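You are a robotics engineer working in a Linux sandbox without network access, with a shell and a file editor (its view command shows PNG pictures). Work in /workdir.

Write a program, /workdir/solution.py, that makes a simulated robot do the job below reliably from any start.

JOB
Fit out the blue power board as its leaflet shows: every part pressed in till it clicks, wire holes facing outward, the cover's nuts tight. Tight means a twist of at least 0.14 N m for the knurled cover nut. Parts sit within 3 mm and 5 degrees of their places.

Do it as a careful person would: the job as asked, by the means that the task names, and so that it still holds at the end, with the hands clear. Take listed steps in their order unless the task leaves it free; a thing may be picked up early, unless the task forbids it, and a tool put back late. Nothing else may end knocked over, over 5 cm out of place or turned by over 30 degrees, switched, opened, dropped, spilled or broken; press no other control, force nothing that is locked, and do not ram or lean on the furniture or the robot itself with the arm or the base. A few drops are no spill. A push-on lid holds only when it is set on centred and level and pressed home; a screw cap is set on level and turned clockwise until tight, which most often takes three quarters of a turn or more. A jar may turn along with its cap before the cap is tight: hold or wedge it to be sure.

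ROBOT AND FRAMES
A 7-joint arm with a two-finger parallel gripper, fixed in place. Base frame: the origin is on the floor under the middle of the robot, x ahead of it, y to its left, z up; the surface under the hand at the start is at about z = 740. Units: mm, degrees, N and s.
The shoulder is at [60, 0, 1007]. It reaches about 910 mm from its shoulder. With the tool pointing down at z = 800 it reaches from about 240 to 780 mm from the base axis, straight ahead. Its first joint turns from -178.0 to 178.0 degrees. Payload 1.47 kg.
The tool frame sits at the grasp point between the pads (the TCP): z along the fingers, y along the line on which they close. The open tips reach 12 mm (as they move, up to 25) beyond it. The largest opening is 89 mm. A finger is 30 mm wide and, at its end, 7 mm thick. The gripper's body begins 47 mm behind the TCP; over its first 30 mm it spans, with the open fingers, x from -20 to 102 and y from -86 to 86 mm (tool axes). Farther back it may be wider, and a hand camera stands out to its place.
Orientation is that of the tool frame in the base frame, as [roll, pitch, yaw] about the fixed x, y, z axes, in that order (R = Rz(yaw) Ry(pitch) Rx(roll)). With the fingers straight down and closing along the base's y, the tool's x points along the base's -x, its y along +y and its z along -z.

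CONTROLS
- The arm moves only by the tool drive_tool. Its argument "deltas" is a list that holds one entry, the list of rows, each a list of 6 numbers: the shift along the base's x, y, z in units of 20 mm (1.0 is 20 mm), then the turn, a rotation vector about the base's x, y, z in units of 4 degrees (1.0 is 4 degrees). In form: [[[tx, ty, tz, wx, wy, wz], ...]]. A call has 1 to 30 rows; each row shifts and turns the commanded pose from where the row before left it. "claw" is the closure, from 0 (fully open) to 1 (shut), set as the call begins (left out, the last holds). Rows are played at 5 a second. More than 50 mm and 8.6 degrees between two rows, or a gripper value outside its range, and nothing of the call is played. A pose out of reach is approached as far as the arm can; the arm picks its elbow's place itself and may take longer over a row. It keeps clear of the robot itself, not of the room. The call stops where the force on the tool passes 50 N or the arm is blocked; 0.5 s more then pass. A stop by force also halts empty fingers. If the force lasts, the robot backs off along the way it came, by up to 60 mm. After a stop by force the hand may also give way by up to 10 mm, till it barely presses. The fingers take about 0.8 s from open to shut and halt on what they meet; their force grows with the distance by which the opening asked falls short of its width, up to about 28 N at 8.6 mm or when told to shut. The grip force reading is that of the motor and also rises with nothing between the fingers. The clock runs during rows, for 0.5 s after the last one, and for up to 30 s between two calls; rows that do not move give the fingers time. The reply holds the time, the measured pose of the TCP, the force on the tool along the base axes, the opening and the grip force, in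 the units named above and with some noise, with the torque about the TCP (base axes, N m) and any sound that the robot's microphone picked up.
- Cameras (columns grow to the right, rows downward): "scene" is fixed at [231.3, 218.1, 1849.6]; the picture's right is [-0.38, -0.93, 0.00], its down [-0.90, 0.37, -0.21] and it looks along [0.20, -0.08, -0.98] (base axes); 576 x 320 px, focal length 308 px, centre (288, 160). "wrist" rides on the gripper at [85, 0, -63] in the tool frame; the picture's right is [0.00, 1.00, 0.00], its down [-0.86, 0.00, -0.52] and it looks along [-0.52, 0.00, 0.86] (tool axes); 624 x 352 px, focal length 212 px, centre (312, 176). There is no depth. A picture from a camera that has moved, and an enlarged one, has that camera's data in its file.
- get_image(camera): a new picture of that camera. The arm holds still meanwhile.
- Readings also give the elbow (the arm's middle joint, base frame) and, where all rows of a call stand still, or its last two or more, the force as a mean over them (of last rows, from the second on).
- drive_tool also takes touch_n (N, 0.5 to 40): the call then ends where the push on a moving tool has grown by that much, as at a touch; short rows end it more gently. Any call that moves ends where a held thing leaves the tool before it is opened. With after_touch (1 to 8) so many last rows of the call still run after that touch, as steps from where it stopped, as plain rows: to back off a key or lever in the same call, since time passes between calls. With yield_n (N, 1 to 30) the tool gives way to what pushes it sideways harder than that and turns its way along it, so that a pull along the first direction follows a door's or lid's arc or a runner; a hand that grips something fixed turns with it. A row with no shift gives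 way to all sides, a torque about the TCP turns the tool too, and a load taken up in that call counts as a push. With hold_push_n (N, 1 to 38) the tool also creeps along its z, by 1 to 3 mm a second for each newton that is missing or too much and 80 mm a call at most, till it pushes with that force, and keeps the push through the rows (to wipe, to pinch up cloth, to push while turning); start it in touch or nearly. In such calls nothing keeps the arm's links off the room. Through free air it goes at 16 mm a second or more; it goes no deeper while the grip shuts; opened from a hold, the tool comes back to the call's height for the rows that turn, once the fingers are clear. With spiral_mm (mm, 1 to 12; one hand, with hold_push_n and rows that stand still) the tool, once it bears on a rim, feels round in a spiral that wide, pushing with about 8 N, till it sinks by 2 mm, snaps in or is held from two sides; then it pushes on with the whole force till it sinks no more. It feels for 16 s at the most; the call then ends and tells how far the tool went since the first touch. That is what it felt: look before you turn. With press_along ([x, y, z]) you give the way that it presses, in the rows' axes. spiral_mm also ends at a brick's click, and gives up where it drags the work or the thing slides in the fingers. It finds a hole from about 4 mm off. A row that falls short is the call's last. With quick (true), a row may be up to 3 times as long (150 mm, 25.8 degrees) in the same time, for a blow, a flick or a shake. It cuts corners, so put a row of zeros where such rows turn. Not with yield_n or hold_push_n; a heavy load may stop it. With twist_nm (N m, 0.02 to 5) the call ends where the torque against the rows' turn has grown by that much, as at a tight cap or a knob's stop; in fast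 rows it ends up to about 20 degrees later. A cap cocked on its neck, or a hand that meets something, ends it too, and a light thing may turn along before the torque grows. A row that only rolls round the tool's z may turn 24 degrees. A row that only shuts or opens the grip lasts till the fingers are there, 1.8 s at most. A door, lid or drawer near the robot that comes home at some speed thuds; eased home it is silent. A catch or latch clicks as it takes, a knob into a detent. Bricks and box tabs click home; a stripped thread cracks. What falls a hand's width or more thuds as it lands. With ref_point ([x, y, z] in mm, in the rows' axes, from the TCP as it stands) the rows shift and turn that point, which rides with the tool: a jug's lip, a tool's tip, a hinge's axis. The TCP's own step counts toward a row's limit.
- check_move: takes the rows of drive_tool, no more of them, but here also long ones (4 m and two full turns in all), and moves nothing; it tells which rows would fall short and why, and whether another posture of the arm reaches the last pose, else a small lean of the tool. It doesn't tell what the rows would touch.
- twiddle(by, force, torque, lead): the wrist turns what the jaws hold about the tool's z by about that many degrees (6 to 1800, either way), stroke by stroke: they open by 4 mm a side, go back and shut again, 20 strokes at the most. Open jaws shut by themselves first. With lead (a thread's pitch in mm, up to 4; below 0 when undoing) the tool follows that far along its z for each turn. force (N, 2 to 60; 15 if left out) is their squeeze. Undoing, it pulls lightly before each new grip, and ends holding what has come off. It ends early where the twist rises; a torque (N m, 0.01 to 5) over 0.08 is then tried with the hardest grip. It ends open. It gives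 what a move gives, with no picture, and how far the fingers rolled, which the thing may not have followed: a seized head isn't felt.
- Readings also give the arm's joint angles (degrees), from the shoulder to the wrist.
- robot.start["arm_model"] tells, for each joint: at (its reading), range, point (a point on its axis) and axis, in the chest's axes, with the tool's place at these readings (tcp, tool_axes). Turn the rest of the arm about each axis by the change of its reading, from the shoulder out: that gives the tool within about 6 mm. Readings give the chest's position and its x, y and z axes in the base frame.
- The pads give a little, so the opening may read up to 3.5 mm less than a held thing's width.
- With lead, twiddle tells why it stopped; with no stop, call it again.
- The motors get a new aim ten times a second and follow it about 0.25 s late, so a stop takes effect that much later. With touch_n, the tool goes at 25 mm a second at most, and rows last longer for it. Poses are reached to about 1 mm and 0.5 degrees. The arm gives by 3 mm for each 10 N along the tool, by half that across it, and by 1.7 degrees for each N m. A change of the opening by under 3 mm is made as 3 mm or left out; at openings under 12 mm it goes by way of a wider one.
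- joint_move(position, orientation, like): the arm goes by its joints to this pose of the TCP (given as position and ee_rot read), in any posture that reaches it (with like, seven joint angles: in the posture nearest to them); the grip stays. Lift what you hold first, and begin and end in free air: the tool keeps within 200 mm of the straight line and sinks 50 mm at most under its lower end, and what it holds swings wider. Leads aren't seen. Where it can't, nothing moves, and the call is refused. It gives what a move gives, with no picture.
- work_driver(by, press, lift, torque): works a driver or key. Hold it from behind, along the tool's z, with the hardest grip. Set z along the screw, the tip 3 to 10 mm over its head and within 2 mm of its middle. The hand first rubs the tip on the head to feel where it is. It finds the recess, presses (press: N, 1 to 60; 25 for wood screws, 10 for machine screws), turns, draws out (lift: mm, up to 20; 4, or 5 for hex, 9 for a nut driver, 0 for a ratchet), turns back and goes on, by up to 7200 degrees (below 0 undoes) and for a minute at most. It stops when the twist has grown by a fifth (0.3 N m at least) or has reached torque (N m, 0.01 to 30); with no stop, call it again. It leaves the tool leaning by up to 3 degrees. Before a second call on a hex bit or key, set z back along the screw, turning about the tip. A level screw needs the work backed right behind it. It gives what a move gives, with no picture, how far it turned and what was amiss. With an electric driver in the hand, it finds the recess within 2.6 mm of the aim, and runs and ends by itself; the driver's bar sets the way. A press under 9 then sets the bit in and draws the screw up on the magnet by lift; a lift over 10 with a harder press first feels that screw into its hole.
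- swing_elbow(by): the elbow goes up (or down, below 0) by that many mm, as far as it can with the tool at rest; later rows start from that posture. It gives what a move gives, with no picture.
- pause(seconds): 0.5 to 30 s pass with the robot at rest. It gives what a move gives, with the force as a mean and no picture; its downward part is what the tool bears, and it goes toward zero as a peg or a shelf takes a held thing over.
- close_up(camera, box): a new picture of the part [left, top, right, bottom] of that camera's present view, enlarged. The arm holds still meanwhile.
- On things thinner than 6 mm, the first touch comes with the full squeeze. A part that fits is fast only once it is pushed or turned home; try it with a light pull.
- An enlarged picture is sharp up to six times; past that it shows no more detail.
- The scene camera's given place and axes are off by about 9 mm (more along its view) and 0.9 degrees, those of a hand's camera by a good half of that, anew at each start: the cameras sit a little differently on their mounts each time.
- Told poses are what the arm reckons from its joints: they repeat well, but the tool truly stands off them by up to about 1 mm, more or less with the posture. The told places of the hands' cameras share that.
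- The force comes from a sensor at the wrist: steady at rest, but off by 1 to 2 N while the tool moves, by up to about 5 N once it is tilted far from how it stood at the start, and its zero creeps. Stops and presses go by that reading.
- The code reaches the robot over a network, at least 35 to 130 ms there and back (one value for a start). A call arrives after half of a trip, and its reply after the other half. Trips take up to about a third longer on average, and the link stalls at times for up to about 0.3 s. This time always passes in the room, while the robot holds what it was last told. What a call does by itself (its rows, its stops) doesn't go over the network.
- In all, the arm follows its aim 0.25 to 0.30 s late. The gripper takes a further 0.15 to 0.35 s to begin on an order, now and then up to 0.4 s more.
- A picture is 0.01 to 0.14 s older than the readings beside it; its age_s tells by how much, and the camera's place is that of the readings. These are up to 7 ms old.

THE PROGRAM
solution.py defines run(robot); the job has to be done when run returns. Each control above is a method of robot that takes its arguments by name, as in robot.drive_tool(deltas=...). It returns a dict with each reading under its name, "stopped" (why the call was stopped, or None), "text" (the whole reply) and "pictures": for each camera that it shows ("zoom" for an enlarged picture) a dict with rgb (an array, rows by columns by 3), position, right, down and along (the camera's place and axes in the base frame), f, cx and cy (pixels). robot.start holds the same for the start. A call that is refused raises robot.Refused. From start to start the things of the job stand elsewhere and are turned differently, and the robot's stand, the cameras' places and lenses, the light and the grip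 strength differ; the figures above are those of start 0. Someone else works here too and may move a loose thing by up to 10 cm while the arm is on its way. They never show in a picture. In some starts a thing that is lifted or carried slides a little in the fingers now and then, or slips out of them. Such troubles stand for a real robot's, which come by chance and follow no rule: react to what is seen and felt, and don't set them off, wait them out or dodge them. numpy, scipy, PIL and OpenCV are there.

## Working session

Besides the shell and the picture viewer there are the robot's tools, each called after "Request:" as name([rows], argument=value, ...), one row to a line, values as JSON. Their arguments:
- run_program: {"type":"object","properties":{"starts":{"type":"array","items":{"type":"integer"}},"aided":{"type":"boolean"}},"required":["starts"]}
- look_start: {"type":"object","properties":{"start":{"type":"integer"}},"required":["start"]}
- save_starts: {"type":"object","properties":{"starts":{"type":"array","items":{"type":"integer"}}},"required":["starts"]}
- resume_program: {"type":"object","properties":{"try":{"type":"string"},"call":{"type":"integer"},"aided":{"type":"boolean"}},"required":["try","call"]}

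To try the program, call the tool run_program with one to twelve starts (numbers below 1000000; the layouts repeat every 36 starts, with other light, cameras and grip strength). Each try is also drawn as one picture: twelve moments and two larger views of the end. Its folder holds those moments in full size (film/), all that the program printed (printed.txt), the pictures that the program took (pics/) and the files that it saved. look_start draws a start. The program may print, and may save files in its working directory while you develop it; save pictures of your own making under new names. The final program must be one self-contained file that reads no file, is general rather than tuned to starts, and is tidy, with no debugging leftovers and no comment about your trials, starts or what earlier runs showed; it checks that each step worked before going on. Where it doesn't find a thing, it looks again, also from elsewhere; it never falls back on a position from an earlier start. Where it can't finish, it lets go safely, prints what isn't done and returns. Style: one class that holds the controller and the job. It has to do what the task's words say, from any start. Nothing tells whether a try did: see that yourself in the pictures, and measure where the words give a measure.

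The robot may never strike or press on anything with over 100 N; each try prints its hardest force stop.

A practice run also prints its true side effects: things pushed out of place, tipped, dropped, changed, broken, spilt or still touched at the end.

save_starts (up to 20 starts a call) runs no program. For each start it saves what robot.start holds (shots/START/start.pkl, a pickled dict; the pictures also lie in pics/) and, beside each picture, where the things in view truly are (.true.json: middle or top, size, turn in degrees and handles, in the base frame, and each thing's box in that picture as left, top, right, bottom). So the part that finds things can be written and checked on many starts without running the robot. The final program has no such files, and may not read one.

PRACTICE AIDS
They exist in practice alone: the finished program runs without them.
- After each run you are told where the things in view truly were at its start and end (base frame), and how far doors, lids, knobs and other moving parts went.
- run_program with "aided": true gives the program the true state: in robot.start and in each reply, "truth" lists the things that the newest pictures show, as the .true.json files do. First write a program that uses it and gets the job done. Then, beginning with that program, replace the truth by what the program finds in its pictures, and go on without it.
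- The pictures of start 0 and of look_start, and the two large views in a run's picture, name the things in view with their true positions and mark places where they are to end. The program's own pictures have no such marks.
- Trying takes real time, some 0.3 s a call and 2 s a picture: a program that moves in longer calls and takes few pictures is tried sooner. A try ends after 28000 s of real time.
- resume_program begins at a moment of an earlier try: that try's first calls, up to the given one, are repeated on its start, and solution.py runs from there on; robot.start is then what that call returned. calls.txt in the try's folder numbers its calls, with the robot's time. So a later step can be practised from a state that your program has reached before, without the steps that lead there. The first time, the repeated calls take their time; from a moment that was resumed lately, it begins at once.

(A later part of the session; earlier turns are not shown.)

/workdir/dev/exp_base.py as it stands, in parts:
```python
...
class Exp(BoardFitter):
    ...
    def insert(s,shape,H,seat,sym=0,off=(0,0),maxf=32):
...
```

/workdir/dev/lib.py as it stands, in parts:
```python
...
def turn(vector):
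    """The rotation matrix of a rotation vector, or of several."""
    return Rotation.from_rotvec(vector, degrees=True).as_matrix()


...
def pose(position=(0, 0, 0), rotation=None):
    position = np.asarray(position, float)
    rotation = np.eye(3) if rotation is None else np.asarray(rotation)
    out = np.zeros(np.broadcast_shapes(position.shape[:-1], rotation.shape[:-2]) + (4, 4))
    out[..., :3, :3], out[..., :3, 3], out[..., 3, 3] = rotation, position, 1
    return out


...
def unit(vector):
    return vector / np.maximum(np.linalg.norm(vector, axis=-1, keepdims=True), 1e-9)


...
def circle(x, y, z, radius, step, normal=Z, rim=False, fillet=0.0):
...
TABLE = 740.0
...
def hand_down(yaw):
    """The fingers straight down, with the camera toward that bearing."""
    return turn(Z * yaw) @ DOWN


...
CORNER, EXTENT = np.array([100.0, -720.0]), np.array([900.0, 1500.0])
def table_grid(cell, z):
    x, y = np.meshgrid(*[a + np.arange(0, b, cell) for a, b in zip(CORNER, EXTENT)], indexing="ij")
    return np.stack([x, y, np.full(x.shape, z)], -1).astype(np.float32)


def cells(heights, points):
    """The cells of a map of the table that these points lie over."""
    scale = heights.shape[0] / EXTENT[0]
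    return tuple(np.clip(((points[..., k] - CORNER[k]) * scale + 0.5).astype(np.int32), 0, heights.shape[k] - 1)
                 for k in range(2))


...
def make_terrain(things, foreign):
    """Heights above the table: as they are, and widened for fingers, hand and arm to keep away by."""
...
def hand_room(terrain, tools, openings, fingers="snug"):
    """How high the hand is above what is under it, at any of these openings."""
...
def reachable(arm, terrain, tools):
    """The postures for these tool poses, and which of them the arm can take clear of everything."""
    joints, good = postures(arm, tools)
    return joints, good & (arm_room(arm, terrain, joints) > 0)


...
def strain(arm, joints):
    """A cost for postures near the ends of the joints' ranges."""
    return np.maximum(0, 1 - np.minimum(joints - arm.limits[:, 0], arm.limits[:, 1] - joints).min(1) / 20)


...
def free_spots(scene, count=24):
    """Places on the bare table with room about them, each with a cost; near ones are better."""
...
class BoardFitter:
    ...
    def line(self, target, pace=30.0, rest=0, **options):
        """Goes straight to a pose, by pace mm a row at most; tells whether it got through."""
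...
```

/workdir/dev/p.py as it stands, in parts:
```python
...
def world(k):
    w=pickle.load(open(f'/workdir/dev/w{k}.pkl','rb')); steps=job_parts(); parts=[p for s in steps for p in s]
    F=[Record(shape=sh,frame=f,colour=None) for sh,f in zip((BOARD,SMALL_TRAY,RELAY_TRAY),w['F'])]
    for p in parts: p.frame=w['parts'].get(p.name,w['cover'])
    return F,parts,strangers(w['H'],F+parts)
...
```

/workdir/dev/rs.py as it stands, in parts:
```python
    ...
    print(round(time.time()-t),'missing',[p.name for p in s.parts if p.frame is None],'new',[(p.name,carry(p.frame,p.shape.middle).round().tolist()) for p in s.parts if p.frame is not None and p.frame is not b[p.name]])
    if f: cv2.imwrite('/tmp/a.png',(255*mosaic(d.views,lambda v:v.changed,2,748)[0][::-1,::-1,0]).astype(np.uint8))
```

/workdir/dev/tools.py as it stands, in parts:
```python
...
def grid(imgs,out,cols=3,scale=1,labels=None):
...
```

```bash
cd /workdir/dev; export OMP_NUM_THREADS=1 OPENBLAS_NUM_THREADS=1; cat > /tmp/f.py <<'P'
import sys; sys.path.insert(0,'/workdir/dev')
from p import *
ims=[]
for k in (14,3,27,0):
    F,parts,fo=world(k); T=make_terrain(F+parts,fo); sc=Record(arm=arm,terrain=T,fixtures=F,joints=np.array([0,0,0,120,0,60,0.]))
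    img=np.clip(T.fine*6,0,200).astype(np.uint8); img=np.dstack([img+40*(img>0)]*3).astype(np.uint8).copy()
    g=table_grid(4,TABLE)[::6,::6].reshape(-1,3); g=g[T.room[cells(T.room,g)]>26]; t=time.time()
    for tilt,col in ((64,(255,160,0)),(67,(0,255,0))):
        yaws=np.arange(0,360,20); R=np.array([hand_down(y)@turn(Y*tilt) for y in yaws])
        tools=pose(g[:,None]+Z*.7-R[:,:,2]*25+R[:,:,0]*15.7,R).reshape(-1,4,4)
        ok=hand_room(T,tools,(29,),'roomy')>0; j,r=reachable(arm,T,tools[ok]); r&=strain(arm,j)<.5; ok[ok]=r
        for tl,p in zip(tools[ok],np.repeat(g,len(yaws),0)[ok]):
            a=(p[:2]-CORNER)[::-1]; b=a-unit(tl[:2,2])[::-1]*11; cv2.line(img,tuple(a.astype(int).tolist()),tuple(b.astype(int).tolist()),col,1)
        print(k,tilt,ok.sum(),round(time.time()-t))
    for s,c in free_spots(sc): cv2.circle(img,tuple((s[:2]-CORNER)[::-1].astype(int).tolist()),4,(255,0,255),1)
    ims.append(img[::-1,::-1][150:800,100:1400])
grid(ims,'/tmp/a.png',2,.6)
P
python3 /tmp/f.py
```

```text
14 64 1588 3
14 67 1045 5
3 64 1692 2
3 67 1147 4
27 64 1730 2
27 67 1184 4
0 64 1373 2
0 67 892 4
```

View /tmp/a.png

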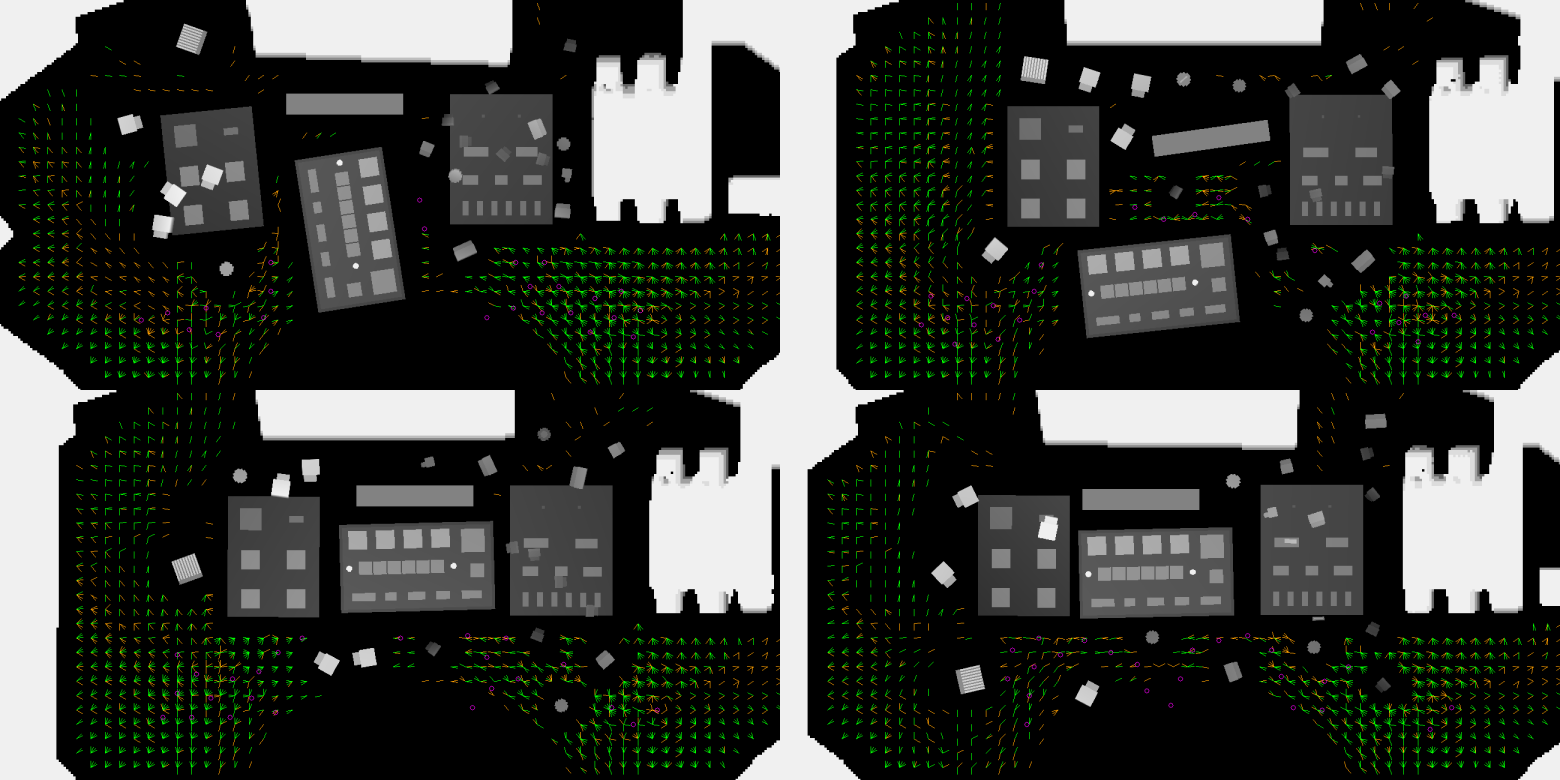

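```bash
cd /workdir; ls; ls dev dev/src; wc -l dev/src/*; cat dev/build.py; cat dev/debug.py; cat dev/ed.py
```

```text
dev
pics
runs
shots
solution.py
start0
dev:
ba0.py
ba1.py
base0.py
build.py
cr.py
debug.py
ed.py
exp1.py
exp2.py
exp3.py
exp_base.py
fit_board.py
fit_fing.py
fit_parts.py
fit_trays.py
h0.npy
h1.pkl
lg.sh
lib.py
mo.py
mont.py
mount0.npy
o1.txt
o2.txt
ortho.py
p.py
prof
q.py
rs.py
show.py
sim.py
src
src_020
t.py
tools.py
w0.pkl
w11.pkl
w12.pkl
w14.pkl
w20.pkl
w24.pkl
w27.pkl
w28.pkl
w3.pkl
w31.pkl
w4.pkl
w5.pkl

dev/src:
a_geom.py
b_shape.py
c_models.py
d_view.py
d_w_colour.py
e_search.py
f_arm.py
g_world.py
g_x_match.py
h_plan.py
m_control.py
    79 dev/src/a_geom.py
   126 dev/src/b_shape.py
   199 dev/src/c_models.py
   155 dev/src/d_view.py
   102 dev/src/d_w_colour.py
   208 dev/src/e_search.py
   103 dev/src/f_arm.py
   219 dev/src/g_world.py
    97 dev/src/g_x_match.py
   420 dev/src/h_plan.py
   566 dev/src/m_control.py
  2274 total
import glob,sys
src=''.join(open(f).read() for f in sorted(glob.glob('/workdir/dev/src/*.py')))
open('/workdir/dev/lib.py','w').write(src)
extra=''.join(open(f).read() for f in sys.argv[1:] if f!='final')
if len(sys.argv)>1: open('/workdir/solution.py','w').write(src+extra)


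import pickle,time
np.set_printoptions(suppress=True,precision=1,linewidth=200)
def draw(view,shape,frame,img=None,color=(255,0,255)):
    if img is None: img=(255*(view.rgb/255.)**(1/1.4)).astype(np.uint8)
    idx,p,c=seen_edges(shape,carry(inverse(frame),view.camera[:3,3])); P=carry(frame,p); sc=view.screens; view.screens=[]; g=in_sight(view,P); view.screens=sc
    T=shape.tangent[idx]@frame[:3,:3].T*shape.span[idx,None]*.18
    for a,b in zip(project(view,(P-T)[g])[0],project(view,(P+T)[g])[0]):
        cv2.line(img,tuple((a*16).astype(int).tolist()),tuple((b*16).astype(int).tolist()),color,1,cv2.LINE_AA,4)
    return img
D=Record(n=0,s=None,t=time.time(),calls=0)
def pack(v): return dict(png=cv2.imencode('.jpg',v.rgb[...,::-1],[1,96])[1],tool=v.tool,camera=v.camera,f=v.f,centre=v.centre,opening=v.opening)
def keep(tag,views,draws,**more):
    D.n+=1; ims=[]
    for v in views[:3]:
        im=None
        for sh,f in draws:
            if f is not None: im=draw(v,sh,f,im)
        ims.append(v.rgb if im is None else im)
    cv2.imwrite(f'x{D.n:03d}_{tag}.jpg',np.hstack(ims)[...,::-1])
    pickle.dump(dict(views=[pack(v) for v in views],things={t.name:t.frame for t in D.s.things()},cast=D.s.cast,part=D.part,**more),open(f'x{D.n:03d}_{tag}.pkl','wb')); return f'x{D.n:03d}'
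def fmt(x):
    if isinstance(x,(float,np.floating)): return f'{x:.2f}'.rstrip('0').rstrip('.')
    if isinstance(x,(list,tuple,np.ndarray)): return '['+' '.join(fmt(round(float(y),1) if isinstance(x,np.ndarray) and np.ndim(y)==0 else y) for y in x)+']'
    return str(x)
def log(*a): print(f"[{D.calls} {D.s.reply['clock']:.0f}s {time.time()-D.t:.0f}]",*map(fmt,a),flush=True)
def spy(name):
    def deco(after):
        old=globals()[name]
        def new(*a,**k):
            r=old(*a,**k); after(r,*a,**k); return r
        globals()[name]=new
    return deco
def rel(a,b): return a[:3,3]-b[:3,3],turn_vector(a[:3,:3]@b[:3,:3].T)
@spy('match_closely')
def _(r,views,part,spot):
    n=keep('insp',views,[(part.shape,r and r.frame)],prior=part.frame,name=part.name,got=r and r.frame)
    if r: log(n,'insp',part.name,carry(r.frame,part.shape.middle),'up',r.frame[2,:3].round(2).tolist(),'low',carry(r.frame,part.shape.corners)[:,2].min()-740,'sc',r.score,r.share,r.fill,'lead',D.lead,'shade',shade_of(views,r).round(2).tolist())
    else: log(n,'insp NONE',part.name,spot)
@spy('best_turn')
def _(r,*a): D.lead=r.lead
@spy('match_cover')
def _(r,views,frame): log(keep('cover',views,[(COVER,r and r.frame)],prior=frame),'cover',r and (r.frame[:3,3],yaw_of(r.frame),r.share))
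@spy('last_change')
def _(r,view,part):
    f=part.frame if r is None else r@part.frame; log(keep('last',[view],[(part.shape,f)],prior=part.frame,name=part.name),'last',*(['NONE'] if r is None else rel(f,part.frame)),edge_support([view],part.shape,f)[1])
@spy('match_held')
def _(r,views,shape,held): log(keep('held',views,[(shape,views[0].tool@r[0])],prior=held,got=r[0]),'held',*rel(r[0],held),r[1])
@spy('match_seated')
def _(r,view,shape,seat): log(keep('seated',[view],[(shape,None if r is None else seat@r)],seat=seat),'seated',*(['NONE'] if r is None else rel(r,np.eye(4))))
@spy('choose_grasp')
def _(g,scene,part,*a): log('grasp',part.name,g and ('FSLK'[g.purpose],round(g.cost,1),'tilt',round(angle_between(g.tool[:3,2],-Z)),'w',round(g.width,1),round(g.opening,1),'jaws',(g.held[1,:3]).round(1).tolist()))
@spy('fit_mount')
def _(r,views,told): log('mount',*rel(r[0],told),r[1])
class Counted:
    def __init__(s,r): s.r=r; s.start=r.start; s.Refused=r.Refused
    def __getattr__(s,n):
        def f(**k):
            D.calls+=1
            try: r=getattr(s.r,n)(**k)
            except s.r.Refused as e: log('REFUSED',n,str(e)[:150]); raise
            h=[l for l in r['text'].split('\n') if l.startswith('heard')]; st=r.get('stopped')
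            if (h and 'snap' not in h[0]) or st and 'changed by as much' not in st or n=='twiddle': log('  !',n,h,st and st[:110],r.get('position'),r.get('fingers rolled',''),r.get('ft_torque') if n=='twiddle' else '')
            if 'truth' in r: D.truth=r['truth']
            return r
        return f
class Debug(BoardFitter):
    def __init__(s,r): D.s=s; D.part=None; super().__init__(Counted(r))
    def advance(s,part):
        if time.time()-D.t>CAP or part.name in SKIP or ONLY and not any(o in part.name for o in ONLY): part.rounds=999; return False
        D.part=part.name; log('==',part.name,part.rounds)
        pickle.dump(dict(calls=D.calls,told=s.told,start=D.start,mount=s.mount,q=s.mount_quality,cast=s.cast,foreign=s.foreign.astype(np.uint16),stale=s.stale,frames={t.name:t.frame for t in s.fixtures+s.parts},fitted=[p.name for p in s.parts if p.fitted]),open(f's{D.calls:04d}.pkl','wb'))
        try: return super().advance(part)
        except (Trouble,s.robot.Refused): raise
        except Exception:
            import traceback; print('BUG',traceback.format_exc()[-900:]); part.rounds+=4; raise Trouble('bug')
    def find_parts(s,views,older):
        before={p.name:p.frame for p in s.parts}; super().find_parts(views,older); D.n+=1
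        pickle.dump(dict(views=[pack(v) for v in views],before=before,things={t.name:t.frame for t in s.things()},cast=s.cast,fitted=[p.name for p in s.parts if p.fitted]),open(f'x{D.n:03d}_survey.pkl','wb'))
        log(f'x{D.n:03d} survey missing',[t.name for t in s.fixtures+s.parts if t.frame is None],'new',[(p.name,p.frame[:3,3].round().tolist()) for p in s.parts if p.frame is not None and not p.fitted and p.frame is not before[p.name] and D.n>1])
    def see_board(s,view):
        b=s.board.frame; f=None
        try: f=super().see_board(view); return f
        finally: log(keep('board',[view],[(BOARD,b if f is None else f)],prior=b),'board',*(['NONE'] if f is None else rel(f,b)),edge_support([view],BOARD,b if f is None else f)[1])
    def touch(s,target,*a):
        r=super().touch(target,*a); log('  touch',r,s.tool[:3,3]-target[:3,3],s.force); return r
    def push(s,height,rim,limit):
        L=[]
        def h():
            v=height(); t=f'{v:.1f}:{s.force[2]:.0f}'
            if not L or L[-1]!=t: L.append(t)
            return v
        r=super().push(h,rim,limit); log('  push',' '.join(L),'SNAP' if r else 'no snap',round(height(),1),s.force); return r
    def grip(s,o):
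        super().grip(o)
        if o==0: log('  shut',s.opening,s.force)
    def let_go(s,p): log('  let go',(s.tool@s.hold.frame)[:3,3],'tilt',angle_between(s.tool[:3,2],-Z)); super().let_go(p)
def run(robot):
    if RESUME:
        d=pickle.load(open(RESUME,'rb')); st=d.get('start') or pickle.load(open('/workdir/shots/0/start.pkl','rb'))
        robot.start={**robot.start,**{k:st[k] for k in ('pictures','arm_model','chest position','chest axes')}}
    D.start={k:robot.start[k] for k in ('arm_model','chest position','chest axes')}; D.start['pictures']=dict(wrist={**robot.start['pictures']['wrist'],'rgb':np.broadcast_to(np.uint8(0),robot.start['pictures']['wrist']['rgb'].shape)[...,:1]})
    s=CLASS(robot)
    if RESUME:
        s.mount,s.mount_quality,s.cast,s.foreign,s.stale=d['mount'],d['q'],d['cast'],d['foreign'].astype(np.float32),d['stale']; D.calls=d['calls']
        s.told=d.get('told',s.told)
        for t in s.fixtures+s.parts: t.frame=d['frames'][t.name]
        for p in s.parts: p.fitted=p.name in d['fitted']
    s.fit_out()
    print(' \n'*1200)
RESUME=None
CAP=3600
ONLY=()
SKIP=()
GO_ON=True
CLASS=Debug
import glob
def sub(old,new,count=1):
    hits=[f for f in glob.glob('/workdir/dev/src/*.py')+['/workdir/dev/debug.py'] if old in open(f).read()]
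    assert len(hits)==1 and (count==0 or open(hits[0]).read().count(old)==count),(old[:70],hits,[open(h).read().count(old) for h in hits])
    s=open(hits[0]).read(); open(hits[0],'w').write(s.replace(old,new))
def block(first,until,new):
    """replace from the text first up to (not including) the text until"""
    hits=[f for f in glob.glob('/workdir/dev/src/*.py')+['/workdir/dev/debug.py'] if first in open(f).read()]
    assert len(hits)==1,(first,hits); s=open(hits[0]).read(); assert s.count(first)==1,first
    a=s.index(first); b=len(s) if until is None else s.index(until,a+len(first)); open(hits[0],'w').write(s[:a]+new+s[b:])
```

```bash
cd /workdir/dev/src; cat m_control.py
```

```text
# ---------------------------------------------------------------- the robot at work

WIDEST = 88.8  # the jaws' largest opening
CRUISE = 75    # how high above the table the hand travels
TIGHT = 0.2    # the twist that the nuts are given, in N m
GO_ON = False
ROUNDS = 12    # how often a part is gone for


class Trouble(Exception):
    """A step didn't work out; it may be tried again."""


class BoardFitter:
    """The controller and the job."""

    def __init__(self, robot):
        self.robot = robot
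        self.arm = arm_record(robot.start)
        self.hold = None
        self.note(robot.start)
        self.lens = robot.start["pictures"]["wrist"]
        self.mount = self.told = inverse(self.tool) @ camera_pose(self.lens)
        self.mount_quality, self.cast, self.first_views = 0.0, None, []
        self.fixtures = [Record(name=name, shape=shape, colour=None, frame=None) for name, shape in
                         (("board", BOARD), ("small tray", SMALL_TRAY), ("relay tray", RELAY_TRAY))]
        self.board, self.steps = self.fixtures[0], job_parts()
        self.parts = [part for step in self.steps for part in step]
        self.foreign, self.stale = np.zeros((EXTENT / 4).astype(int), np.float32), True

    def things(self, *absent):
        """The known things on the table."""
        return [thing for thing in self.fixtures + self.parts
                if thing.frame is not None and not any(thing is other for other in absent)]

    def scene(self, *absent):
        """What the planners need to know."""
        return Record(arm=self.arm, joints=self.joints, fixtures=self.fixtures,
                      terrain=make_terrain(self.things(*absent), self.foreign))

    # ------------------------------------------------------------ moving

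    def note(self, reply):
        self.reply = reply
        self.tool = pose(reply["position"], Rotation.from_euler("xyz", reply["ee_rot"], degrees=True).as_matrix())
        self.joints = np.array(reply["joint angles"], float)
        self.opening = float(reply["grip_width"])
        self.force = np.array(reply.get("mean force", reply["wrist_force"]), float)
        if self.hold and self.opening < max(1.5, self.hold.width - 8):
            self.hold, self.stale = None, True
            raise Trouble("it slipped out of the fingers")
        return reply

    def play(self, rows, **options):
        """Plays rows given in mm and degrees."""
        rows = np.array(rows, float).reshape(-1, 6) / (20, 20, 20, 4, 4, 4)
        return self.note(self.robot.drive_tool(deltas=[rows.tolist()], **options))

    def line(self, target, pace=30.0, rest=0, **options):
        """Goes straight to a pose, by pace mm a row at most; tells whether it got through."""
        way = np.r_[target[:3, 3] - self.tool[:3, 3], turn_vector(target[:3, :3] @ self.tool[:3, :3].T)]
        count = int(max(1, np.ceil(length(way[:3]) / pace), np.ceil(length(way[3:]) / 7)))
        rows = [way / count] * count + [np.zeros(6)] * rest
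        for first in range(0, len(rows), 30):
            if self.play(rows[first:first + 30], **options)["stopped"]:
                return False
        return True

    def shift(self, way, pace=30.0, **options):
        return self.line(shifted(self.tool, way), pace, **options)

    def settle(self, target, within=0.35, tries=4):
        """Makes up for what the arm falls short of a pose close by."""
        for _ in range(tries):
            off, turned = gap(self.tool, target)
            if off < within and turned < 0.5:
                break
            self.line(target, 10)

    def grip(self, opening):
        if abs(opening - self.opening) > 1.5:
            self.play(np.zeros((4, 6)), claw=float(np.clip(1 - opening / WIDEST, 0, 1)))

    def let_go(self, play):
        """Opens the jaws by so much; the part that they held is then where they had it."""
        hold, self.hold = self.hold, None
        hold.part.frame = self.tool @ hold.frame
        self.grip(max(hold.width + play, 13))

    def touch(self, target, force, pace=2.0):
        """Goes toward a pose; if it meets something, it eases off till it hardly presses and says so."""
        if self.line(target, pace, touch_n=force):
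            return False
        self.play(np.zeros((3, 6)))
        self.play([np.r_[0, 0, 0.3 * max(0, self.force[2]) + 0.4, 0, 0, 0], np.zeros(6), np.zeros(6)])
        return True

    def push(self, height, rim, limit):
        """Presses down in steps, giving way to the sides, till a click, the limit of force, or until
        height() says that it is down. Above the height rim it presses gently. Tells whether it clicked."""
        first, sent, clicked = self.tool[:3, 3], np.zeros(3), False
        for _ in range(24):
            step = np.r_[0.2 * self.force[:2] * (self.force[2] > 2), -1.9]
            clicked = "heard: snap" in self.play([np.r_[step, 0, 0, 0], np.zeros(6), np.zeros(6)])["text"]
            sent += step
            if clicked or height() < -2.5 or self.force[2] > (limit if height() < rim else min(limit, 13)):
                break
        unwound = 0.9 * (self.tool[:3, 3] - first - sent)
        return "heard: snap" in self.play([np.r_[unwound, 0, 0, 0], np.zeros(6), np.zeros(6)])["text"] or clicked

    def swing(self, target, joints):
        """Goes to a pose by the joints; where that is refused, along the same curve in rows."""
        angles = Rotation.from_matrix(target[:3, :3]).as_euler("xyz", degrees=True)
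        try:
            self.note(self.robot.joint_move(position=target[:3, 3].tolist(), orientation=angles.tolist(),
                                            like=joints.tolist()))
        except self.robot.Refused:
            curve = forward(self.arm, np.linspace(self.joints, joints, int(np.abs(joints - self.joints).max() / 2) + 3))[0]
            curve[0], curve[-1] = self.tool, target
            rows = np.c_[np.diff(curve[:, :3, 3], axis=0),
                         turn_vector(curve[1:, :3, :3] @ np.swapaxes(curve[:-1, :3, :3], 1, 2))]
            for first in range(0, len(rows), 30):
                if self.play(rows[first:first + 30])["stopped"]:
                    break
        if self.reply["stopped"] or gap(self.tool, target)[0] > 25:
            self.stale = True
            raise Trouble("the arm was stopped on its way")

    def load(self):
        """The corners of what the hand holds, in the tool's frame."""
        return carry(self.hold.frame, self.hold.part.shape.corners) if self.hold else np.zeros((0, 3))

    def rise(self, scene):
        """Takes the hand up and out into the open."""
        for stop in way_out(scene, self.tool, self.opening, self.load(), CRUISE):
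            if gap(self.tool, stop)[0] > 4:
                self.line(stop)

    def travel(self, target):
        """Goes to a pose over everything that is in the way, and comes down to it with care."""
        scene = self.scene()
        self.rise(scene)
        scene.joints = self.joints
        above, outside = way_out(scene, target, self.opening, self.load(), CRUISE)
        route = route_to(scene, outside, self.opening, self.load())
        for joints in route:
            self.swing(outside if joints is route[-1] else forward(self.arm, joints[None])[0][0], joints)
        if gap(outside, above)[0] > 1:
            self.line(above)
        if gap(above, target)[0] > 1 and not self.line(target, 5, touch_n=7):
            self.stale = True
            raise Trouble("the hand met something on its way down")

    # ------------------------------------------------------------ seeing

    def picture(self, point=None, zoom=1.0):
        """A view of the hand camera, enlarged about a point."""
        if zoom <= 1:
            picture = self.robot.get_image(camera="wrist")["pictures"]["wrist"]
        else:
            size = np.array(self.lens["rgb"].shape[1::-1])
            local = carry(inverse(self.tool @ self.mount), point)
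            middle = local[:2] / local[2] * self.lens["f"] + (self.lens["cx"], self.lens["cy"])
            span = np.round(size / zoom)
            corner = np.clip(np.round(middle - span / 2), 0, size - span)
            box = [int(value) for value in (*corner, *(corner + span))]
            picture = self.robot.close_up(camera="wrist", box=box)["pictures"]["zoom"]
        return make_view(picture, self.opening, self.tool, self.mount)


    def look(self, point, radius, *absent):
        """A view of what lies within radius of a point, with the known things marked in it."""
        depth = carry(inverse(self.tool @ self.mount), point)[2]
        view = self.picture(point, min(6, self.lens["cy"] * depth / self.lens["f"] / radius))
        return add_backdrop(add_colours(view, *self.cast), self.things(*absent))

    def look_around(self, point, size, radius, distance, *absent):
        """Views of a thing of about this size from three sides."""
        self.rise(self.scene())
        self.grip(WIDEST)
        views = []
        for tool in viewpoints(self.scene(*absent), self.mount, point, size, distance, 3):
            self.travel(tool)
            views.append(self.look(point, radius, *absent))
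        if not views:
            raise Trouble("there is no place to look from")
        return views

    def calibrate(self, tool):
        """Finds the camera's true place on the hand, from how it sees the fingers."""
        self.travel(tool)
        views = []
        for opening in (16, 50, WIDEST):
            self.grip(opening)
            views.append(self.picture(carry(self.tool, Z * 10), 2.2 if opening > 60 else 3.5))
        mount, quality = fit_mount(views, self.told)
        if quality > self.mount_quality:
            self.mount, self.mount_quality = mount, quality

    def survey(self, aside=0):
        """Looks over the whole table, and finds the board, the trays, the parts and what else is there."""
        if self.cast is None:
            self.calibrate(pose((520, 0, TABLE + 160), DOWN))
        self.rise(self.scene())
        self.grip(WIDEST)
        views = []
        for eye, point, yaw in survey_stations(aside):
            self.travel(viewing_pose(self.mount, eye, point, yaw))
            views.append(self.picture(point, 2))
        self.cast = self.cast or colour_cast(views)
        shifted_fixtures = self.find_fixtures([add_colours(view, *self.cast) for view in views])
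        self.find_parts(views, [] if aside else self.first_views)
        if not self.first_views and self.mount_quality < 0.92:
            spot = free_spots(self.scene())[0][0]
            self.calibrate(pose(spot + turn(Z * bearing_of(spot)) @ (85, 0, 105), hand_down(bearing_of(spot))))
        self.first_views = self.first_views or views
        for fixture in shifted_fixtures:
            self.measure_fixture(fixture)
        self.stale = False

    def find_fixtures(self, views):
        """Finds the board and the trays; returns those that aren't where they were."""
        filled, news = mosaic(views, lambda view: ~view.bare, 4, TABLE + 6)[0][..., 0], []
        for fixture in self.fixtures:
            frame = find_fixture(views, filled, 4, fixture.shape)
            if frame is not None and (fixture.frame is None or not same_place(fixture, frame)):
                self.put_fixture(fixture, frame)
                news.append(fixture)
        if self.board.frame is None:
            raise Trouble("the board isn't to be seen")
        return news

    def put_fixture(self, fixture, frame):
        fixture.frame = frame
        for part in self.parts:
            if part.fitted:
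                part.frame = self.board.frame @ part.seat

    def measure_fixture(self, fixture):
        """The exact pose of the board or a tray, and which way round it lies."""
        views = self.look_around(fixture.frame[:3, 3] + Z * 25, 30, 125, 260, fixture)
        fits = [fit_fixture(views, fixture.shape, fixture.frame @ flat_pose(0, 0, 0, yaw)) for yaw in (0, 180)]
        frame, share = max(fits, key=lambda fit: fit[1])
        if share < 0.3:
            raise Trouble(f"the {fixture.name} isn't where it was seen")
        self.put_fixture(fixture, flat_pose(*frame[:2, 3], TABLE, yaw_of(frame)))

    def find_parts(self, views, older):
        """Keeps the loose parts that are where they were, and looks for the others, first where the
        views differ from older ones. Then it maps what else is there."""
        def mark_known():
            for view in views:
                add_backdrop(view, [thing for thing in self.things() if thing.shape is not COVER or thing.fitted])

        loose = [part for part in self.parts if not part.fitted and part.shape is not COVER]
        last = [part.frame for part in loose]
        for part in loose:
            part.frame = None
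        mark_known()
        for part, frame in zip(loose, last):
            if frame is not None and still_there(views, part, frame):
                part.frame = frame
        mark_known()
        big = bulky(carve(views))
        usual, flat = big | footprint([self.board], 0), np.zeros(big.shape)
        passes = [(signs_of, 0.85, usual, flat), (signs_of, 0.33, usual, flat), (signs_of, 0.33, big, flat),
                  (signs_of, 0.3, ndimage.binary_erosion(big, iterations=5), flat)]
        for view, old in zip(views, older):
            add_changes(view, old)
        if older:
            passes.insert(0, (new_signs_of, 0.2, flat > 0, self.scene().terrain.wide))
        for options in passes:
            missing = [part for part in loose if part.frame is None]
            if missing:
                take_stock(views, missing, [part for part in self.parts if part.frame is not None], *options)
                mark_known()
        for part in self.parts:
            if part.shape is COVER and not part.fitted:
                part.frame = find_cover(views)
            if part.frame is None:
                part.refuted = []
        self.foreign = strangers(carve(views), self.things())

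    def lose(self, part, why):
        """Gives up what was known of a part's place."""
        part.refuted.append(carry(part.frame, part.shape.middle))
        part.frame, self.stale = None, True
        raise Trouble(why)

    def inspect(self, part):
        """Finds a loose part's exact pose from close by, and makes sure that it is the right one."""
        shape, middle = part.shape, carry(part.frame, part.shape.middle)
        if shape is COVER:
            found = match_cover(self.look_around(middle, 20, 115, 240, part), part.frame)
        else:
            views = self.look_around(middle, shape.radius, shape.radius + 20, 185, part)
            found = match_closely(views, part, middle)
        if found is None:
            self.lose(part, "it isn't where it was seen")
        if shape is not COVER:
            twin, found = true_identity(views, part, found, [other for other in self.parts if not other.fitted])
            if twin is not part:
                part.frame, twin.frame = twin.frame, found.frame
                raise Trouble(f"that is the {twin.name}")
        lowest = carry(found.frame, shape.corners)[:, 2].min() - TABLE
        near = length(table_grid(4, 0)[..., :2] - middle[:2]) < shape.radius + 25
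        if lowest > 8 and not footprint(self.things(part), 0)[cells(near, middle)]:
            self.foreign[near & (self.foreign < 40)] = lowest
        part.frame = on_support(shape, found.frame, self.scene(part).terrain)

    def see_hold(self, *views):
        """Finds how the held part sits in the fingers; it may have slid."""
        hold = self.hold
        frame, share = match_held(views, hold.part.shape, hold.frame)
        if share > 0.22:
            hold.frame = frame
        for view in views:
            view.screens.append((view.tool @ hold.frame, hold.part.shape.boxes))
        return share > 0.22

    def look_at_hold(self):
        shape, frame = self.hold.part.shape, self.tool @ self.hold.frame
        if shape is COVER:
            return self.see_hold(*[self.look(carry(frame, (x, 0, 10)), 22) for x in (-87, 87)])
        return self.see_hold(self.look(carry(frame, shape.middle), shape.radius + 8))

    def see_board(self, view):
        """The board's pose as the arm meets it in this posture."""
        frame, _ = fit_shape([view], BOARD, self.board.frame, (3, 2, 1.5, 1, 0.7, 0.5), (3, 3, 0.3, 0.2, 0.2, 1.5))
        if edge_support([view], BOARD, frame)[1] < 0.27 or gap(frame, self.board.frame)[0] > 6:
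            self.stale = True
            raise Trouble("the board isn't where it was")
        frame = flat_pose(*frame[:3, 3], yaw_of(frame))
        if gap(frame, self.board.frame)[0] > 2:
            self.put_fixture(self.board, flat_pose(*frame[:2, 3], TABLE, yaw_of(frame)))
        return frame

    # ------------------------------------------------------------ handling

    def pick(self, part, grasp):
        """Takes a part, after a last look at it, and lifts it."""
        self.grip(grasp.opening)
        self.travel(shifted(grasp.tool, grasp.up * 40))
        middle = carry(part.frame, part.shape.middle)
        change = last_change(self.look(middle, part.shape.radius + 12, part), part)
        if change is None:
            part.failed.append(grasp.tool)
            raise Trouble("it doesn't look as it did")
        target, part.frame = change @ grasp.tool, change @ part.frame
        self.line(shifted(target, grasp.up * 24), 8, touch_n=6)
        self.settle(shifted(target, grasp.up * 24))
        tight = hand_room(self.scene(part).terrain, grasp.tool, (grasp.width,)) < 1.5
        self.touch(shifted(target, grasp.up * (-0.8 if tight else 0)), 2.5)
        if (self.tool[:3, 3] - target[:3, 3]) @ grasp.up < 2.5:
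            self.grip(0)
        if abs(self.opening - grasp.width + 0.5) > (2.6 if grasp.width > 8 else 2.2):
            part.failed.append(grasp.tool)
            self.grip(grasp.opening)
            self.shift(grasp.up * 40)
            raise Trouble("the jaws didn't get it")
        frame = inverse(self.tool) @ target @ grasp.held
        frame[1, 3] = grasp.held[1, 3]
        self.hold, part.frame = Record(part=part, frame=frame, width=self.opening), None
        self.shift(grasp.up * 10, 5)
        self.shift(grasp.up * 35, 18)
        self.look_at_hold()

    def put_down(self):
        """Sets the held part down, as near to upright as this hold allows."""
        hold, scene = self.hold, self.scene()
        shape = hold.part.shape
        ways = sorted(resting_ways(shape, hold.frame[None], hold.width), key=lambda way: way[2][0] + 20 * ~way[3][0])
        for purpose, up in [way[:2] for way in ways] + [(FETCH, -hold.frame[2, :3])]:
            pocket = purpose == STAND and shape is FUSE
            frame = pocket_for(scene, hold.frame, hold.width) if pocket else place_for(scene, shape, hold.frame, hold.width, up)
            if frame is not None:
                break
        else:
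            raise Trouble("there is no room to put it down")
        hold.part.aims.append(purpose)
        self.travel(shifted(frame, Z * 22) @ inverse(hold.frame))
        self.look_at_hold()
        target = frame @ inverse(hold.frame)
        self.line(shifted(target, Z * 12), 5)
        self.settle(shifted(target, Z * 12))
        self.touch(shifted(target, Z * -1.5), 1.5, 1.5)
        self.let_go(10)
        self.shift(Z * 35, 12)

    def hover(self, seat, height):
        """Brings the held part over its seat, and returns the seat as the camera sees it from there."""
        hold = self.hold
        seat = inverse(self.board.frame) @ seat
        self.travel(shifted(self.board.frame @ seat, Z * height) @ inverse(hold.frame))
        if hold.part.shape is COVER:
            self.look_at_hold()
            view = self.look(carry(self.board.frame, seat[:3, 3]), 95, self.board)
            view.screens.append((self.tool @ hold.frame, COVER.boxes))
        else:
            view = self.look(carry(self.board.frame, seat[:3, 3]) + Z * (height - 3), 34, self.board)
            self.see_hold(view)
        seat = self.see_board(view) @ seat
        if not fitting(hold.part.shape, hold.frame, hold.width):
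            raise Trouble("it has turned in the fingers")
        return seat

    def lower_onto(self, seat, clear, rim, limit):
        """Lowers the held part from a clear height to its seat, and feels about for the way in if it
        doesn't get below the height rim. Tells whether it clicked."""
        def height():
            return (self.tool @ self.hold.frame)[2, 3] - seat[2, 3]

        tries = [(0, 0, 0), (1.8, 0, 0), (-1.8, 0, 0), (0, 1.6, 0), (0, -1.6, 0), (3.4, 0, 0), (-3.4, 0, 0)]
        if self.hold.part.shape is BUZZER:
            tries[1:1] = [(0, 0, 14), (0, 0, -14)]
        for aside, across, yaw in tries:
            start = shifted(seat @ flat_pose(0, 0, clear, yaw), self.tool[:3, :2] @ (aside, across)) @ inverse(self.hold.frame)
            self.line(start, 3)
            self.settle(start, 0.4, 3)
            self.touch(shifted(start, Z * -(clear + 1)), 2.5)
            clicked = self.push(height, rim, limit)
            if clicked or height() < rim:
                return clicked
            self.shift(Z * (clear + 1 - height()), 4)
            self.look_at_hold()
            if not fitting(self.hold.part.shape, self.hold.frame, self.hold.width):
                break
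        raise Trouble("it doesn't go in")

    def seated_pose(self, part, seat):
        """A part's pose against its seat, seen from where the hand is, or None if it isn't there."""
        view = self.look(carry(seat, part.shape.body.mean(0)), part.shape.radius + 10, part)
        return match_seated(view, part.shape, seat)

    def press_in(self, part, seat):
        """Presses the held part into its socket till it clicks."""
        shape = part.shape
        seat = self.hover(seat, shape.pins + 9)
        clicked = self.lower_onto(seat, shape.pins + 3.5, shape.pins - 0.6, 30)
        self.let_go(6)
        self.shift(Z * (shape.body[1, 2] + 18), 12)
        if not clicked:
            self.press_home(part, seat)

    def press_home(self, part, seat):
        """Gives a part that stands in its socket the last push, with the shut fingertips."""
        off = self.seated_pose(part, seat)
        if off is None or off[2, 3] > part.shape.pins - 1:
            raise Trouble("it doesn't stand in its socket")
        self.grip(0)
        top = pose(carry(seat, Z * (part.shape.body[1, 2] + tip_of(0))), hand_down(yaw_of(self.tool)))
        self.line(shifted(top, Z * (off[2, 3] + 4)), 8)
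        self.settle(shifted(top, Z * (off[2, 3] + 4)))
        self.touch(top, 2.5)
        clicked = self.push(lambda: self.tool[2, 3] - top[2, 3], 99, 38)
        self.shift(Z * 25, 12)
        self.grip(45)
        if not clicked:
            off = self.seated_pose(part, seat)
            if off is None or off[2, 3] > 0.8:
                raise Trouble("it hasn't clicked home")

    def put_on_cover(self, part, seat):
        """Lowers the held cover over the studs."""
        seat = self.hover(seat, STUD_TOP - COVER_REST - 7)
        self.lower_onto(seat, STUD_TOP - COVER_REST - 10, 1.8, 5)
        self.let_go(8)
        self.shift(Z * 35, 12)

    def screw_on(self, part, seat):
        """Slips the held nut onto its stud and turns it till it is tight."""
        seat = self.hover(seat, STUD_TOP - seat[2, 3] + TABLE + 7)
        self.lower_onto(seat, STUD_TOP - COVER_REST - 15 + 2.5, 9, 7)
        self.let_go(9)
        start = pose(seat[:3, 3] + Z * (5 + tip_of(22)), hand_down(yaw_of(self.tool)))
        tight = 0
        for _ in range(9):
            self.line(start, 3)
            self.settle(start, 0.3)
            stopped = self.note(self.robot.twiddle(by=1440, force=15, torque=TIGHT, lead=0.8))["stopped"]
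            tight = tight + 1 if "rose to the torque" in (stopped or "") else 0
            if tight == 2:
                break
        self.shift(Z * 35, 12)
        off = self.seated_pose(part, seat)
        if tight < 2 or off is None or off[2, 3] > 1.8:
            raise Trouble("it isn't tight on the cover")

    # ------------------------------------------------------------ the job

    def make_room(self, part):
        """Moves aside a loose neighbour that keeps the jaws from a part."""
        near = sorted((other for other in self.things(part) if hasattr(other, "seat") and not other.fitted),
                      key=lambda other: gap(other.frame, part.frame)[0])
        for other in near[:3]:
            if gap(other.frame, part.frame)[0] < 130 and choose_grasp(self.scene(part, other), part):
                self.inspect(other)
                grasp = choose_grasp(self.scene(other), other, False)
                if grasp:
                    self.pick(other, grasp)
                    return self.put_down()
        raise Trouble("the jaws can't get at it")

    def advance(self, part):
        """Takes a part and fits it or, if it doesn't lie right for that, sets it down better.
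        Tells whether it is fitted."""
        for aside in (0, 9, -9):
            if self.stale or part.frame is None:
                self.survey(aside)
        if part.frame is None:
            part.rounds += ROUNDS // 2
            raise Trouble("it isn't to be seen")
        self.inspect(part)
        for seat in seats_of(part, self.board) if part.shape.pins else []:
            off = inverse(seat) @ part.frame
            if length(off[:2, 3]) < 2.5 and off[2, 3] < part.shape.pins - 1.5 and gap(seat, part.frame)[1] < 8:
                self.grip(45)
                self.travel(pose(carry(seat, Z * 60), hand_down(yaw_of(seat) + 90)))
                self.press_home(part, seat)
                return True
        ready = part.shape is not BUZZER or leaning(part.frame) or part.rounds > 5
        grasp = choose_grasp(self.scene(part), part, ready)
        if grasp is None:
            self.make_room(part)
            return False
        self.pick(part, grasp)
        seat = seat_for(self.scene(), part, self.hold.frame, self.hold.width) if ready else None
        if seat is None:
            self.put_down()
            return False
        (self.put_on_cover if part.shape is COVER else self.screw_on if part.shape is NUT else self.press_in)(part, seat)
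        return True

    def free_hand(self):
        """Puts down whatever the hand holds, and takes the hand up."""
        for _ in range(3):
            try:
                self.rise(self.scene())
                if self.hold:
                    self.put_down()
                    self.rise(self.scene())
                return
            except (Trouble, self.robot.Refused) as trouble:
                print(f"While freeing the hand: {trouble}")

    def fit_out(self):
        """Works through the leaflet's steps in their order."""
        for step in self.steps:
            while waiting := [part for part in step if not part.fitted and part.rounds < ROUNDS]:
                part = min(waiting, key=lambda part: len(part.failed) // 2)
                part.rounds += 1
                try:
                    if self.advance(part):
                        part.fitted, part.frame = True, self.board.frame @ part.seat
                except (Trouble, self.robot.Refused) as trouble:
                    print(f"{part.name}: {trouble}")
                    self.free_hand()
            if not all(part.fitted for part in step) and not GO_ON:
                break
        self.free_hand()
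        left = [part.name for part in self.parts if not part.fitted]
        print("Not fitted: " + ", ".join(left) if left else "The board is fitted out.")


def run(robot):
    BoardFitter(robot).fit_out()
```

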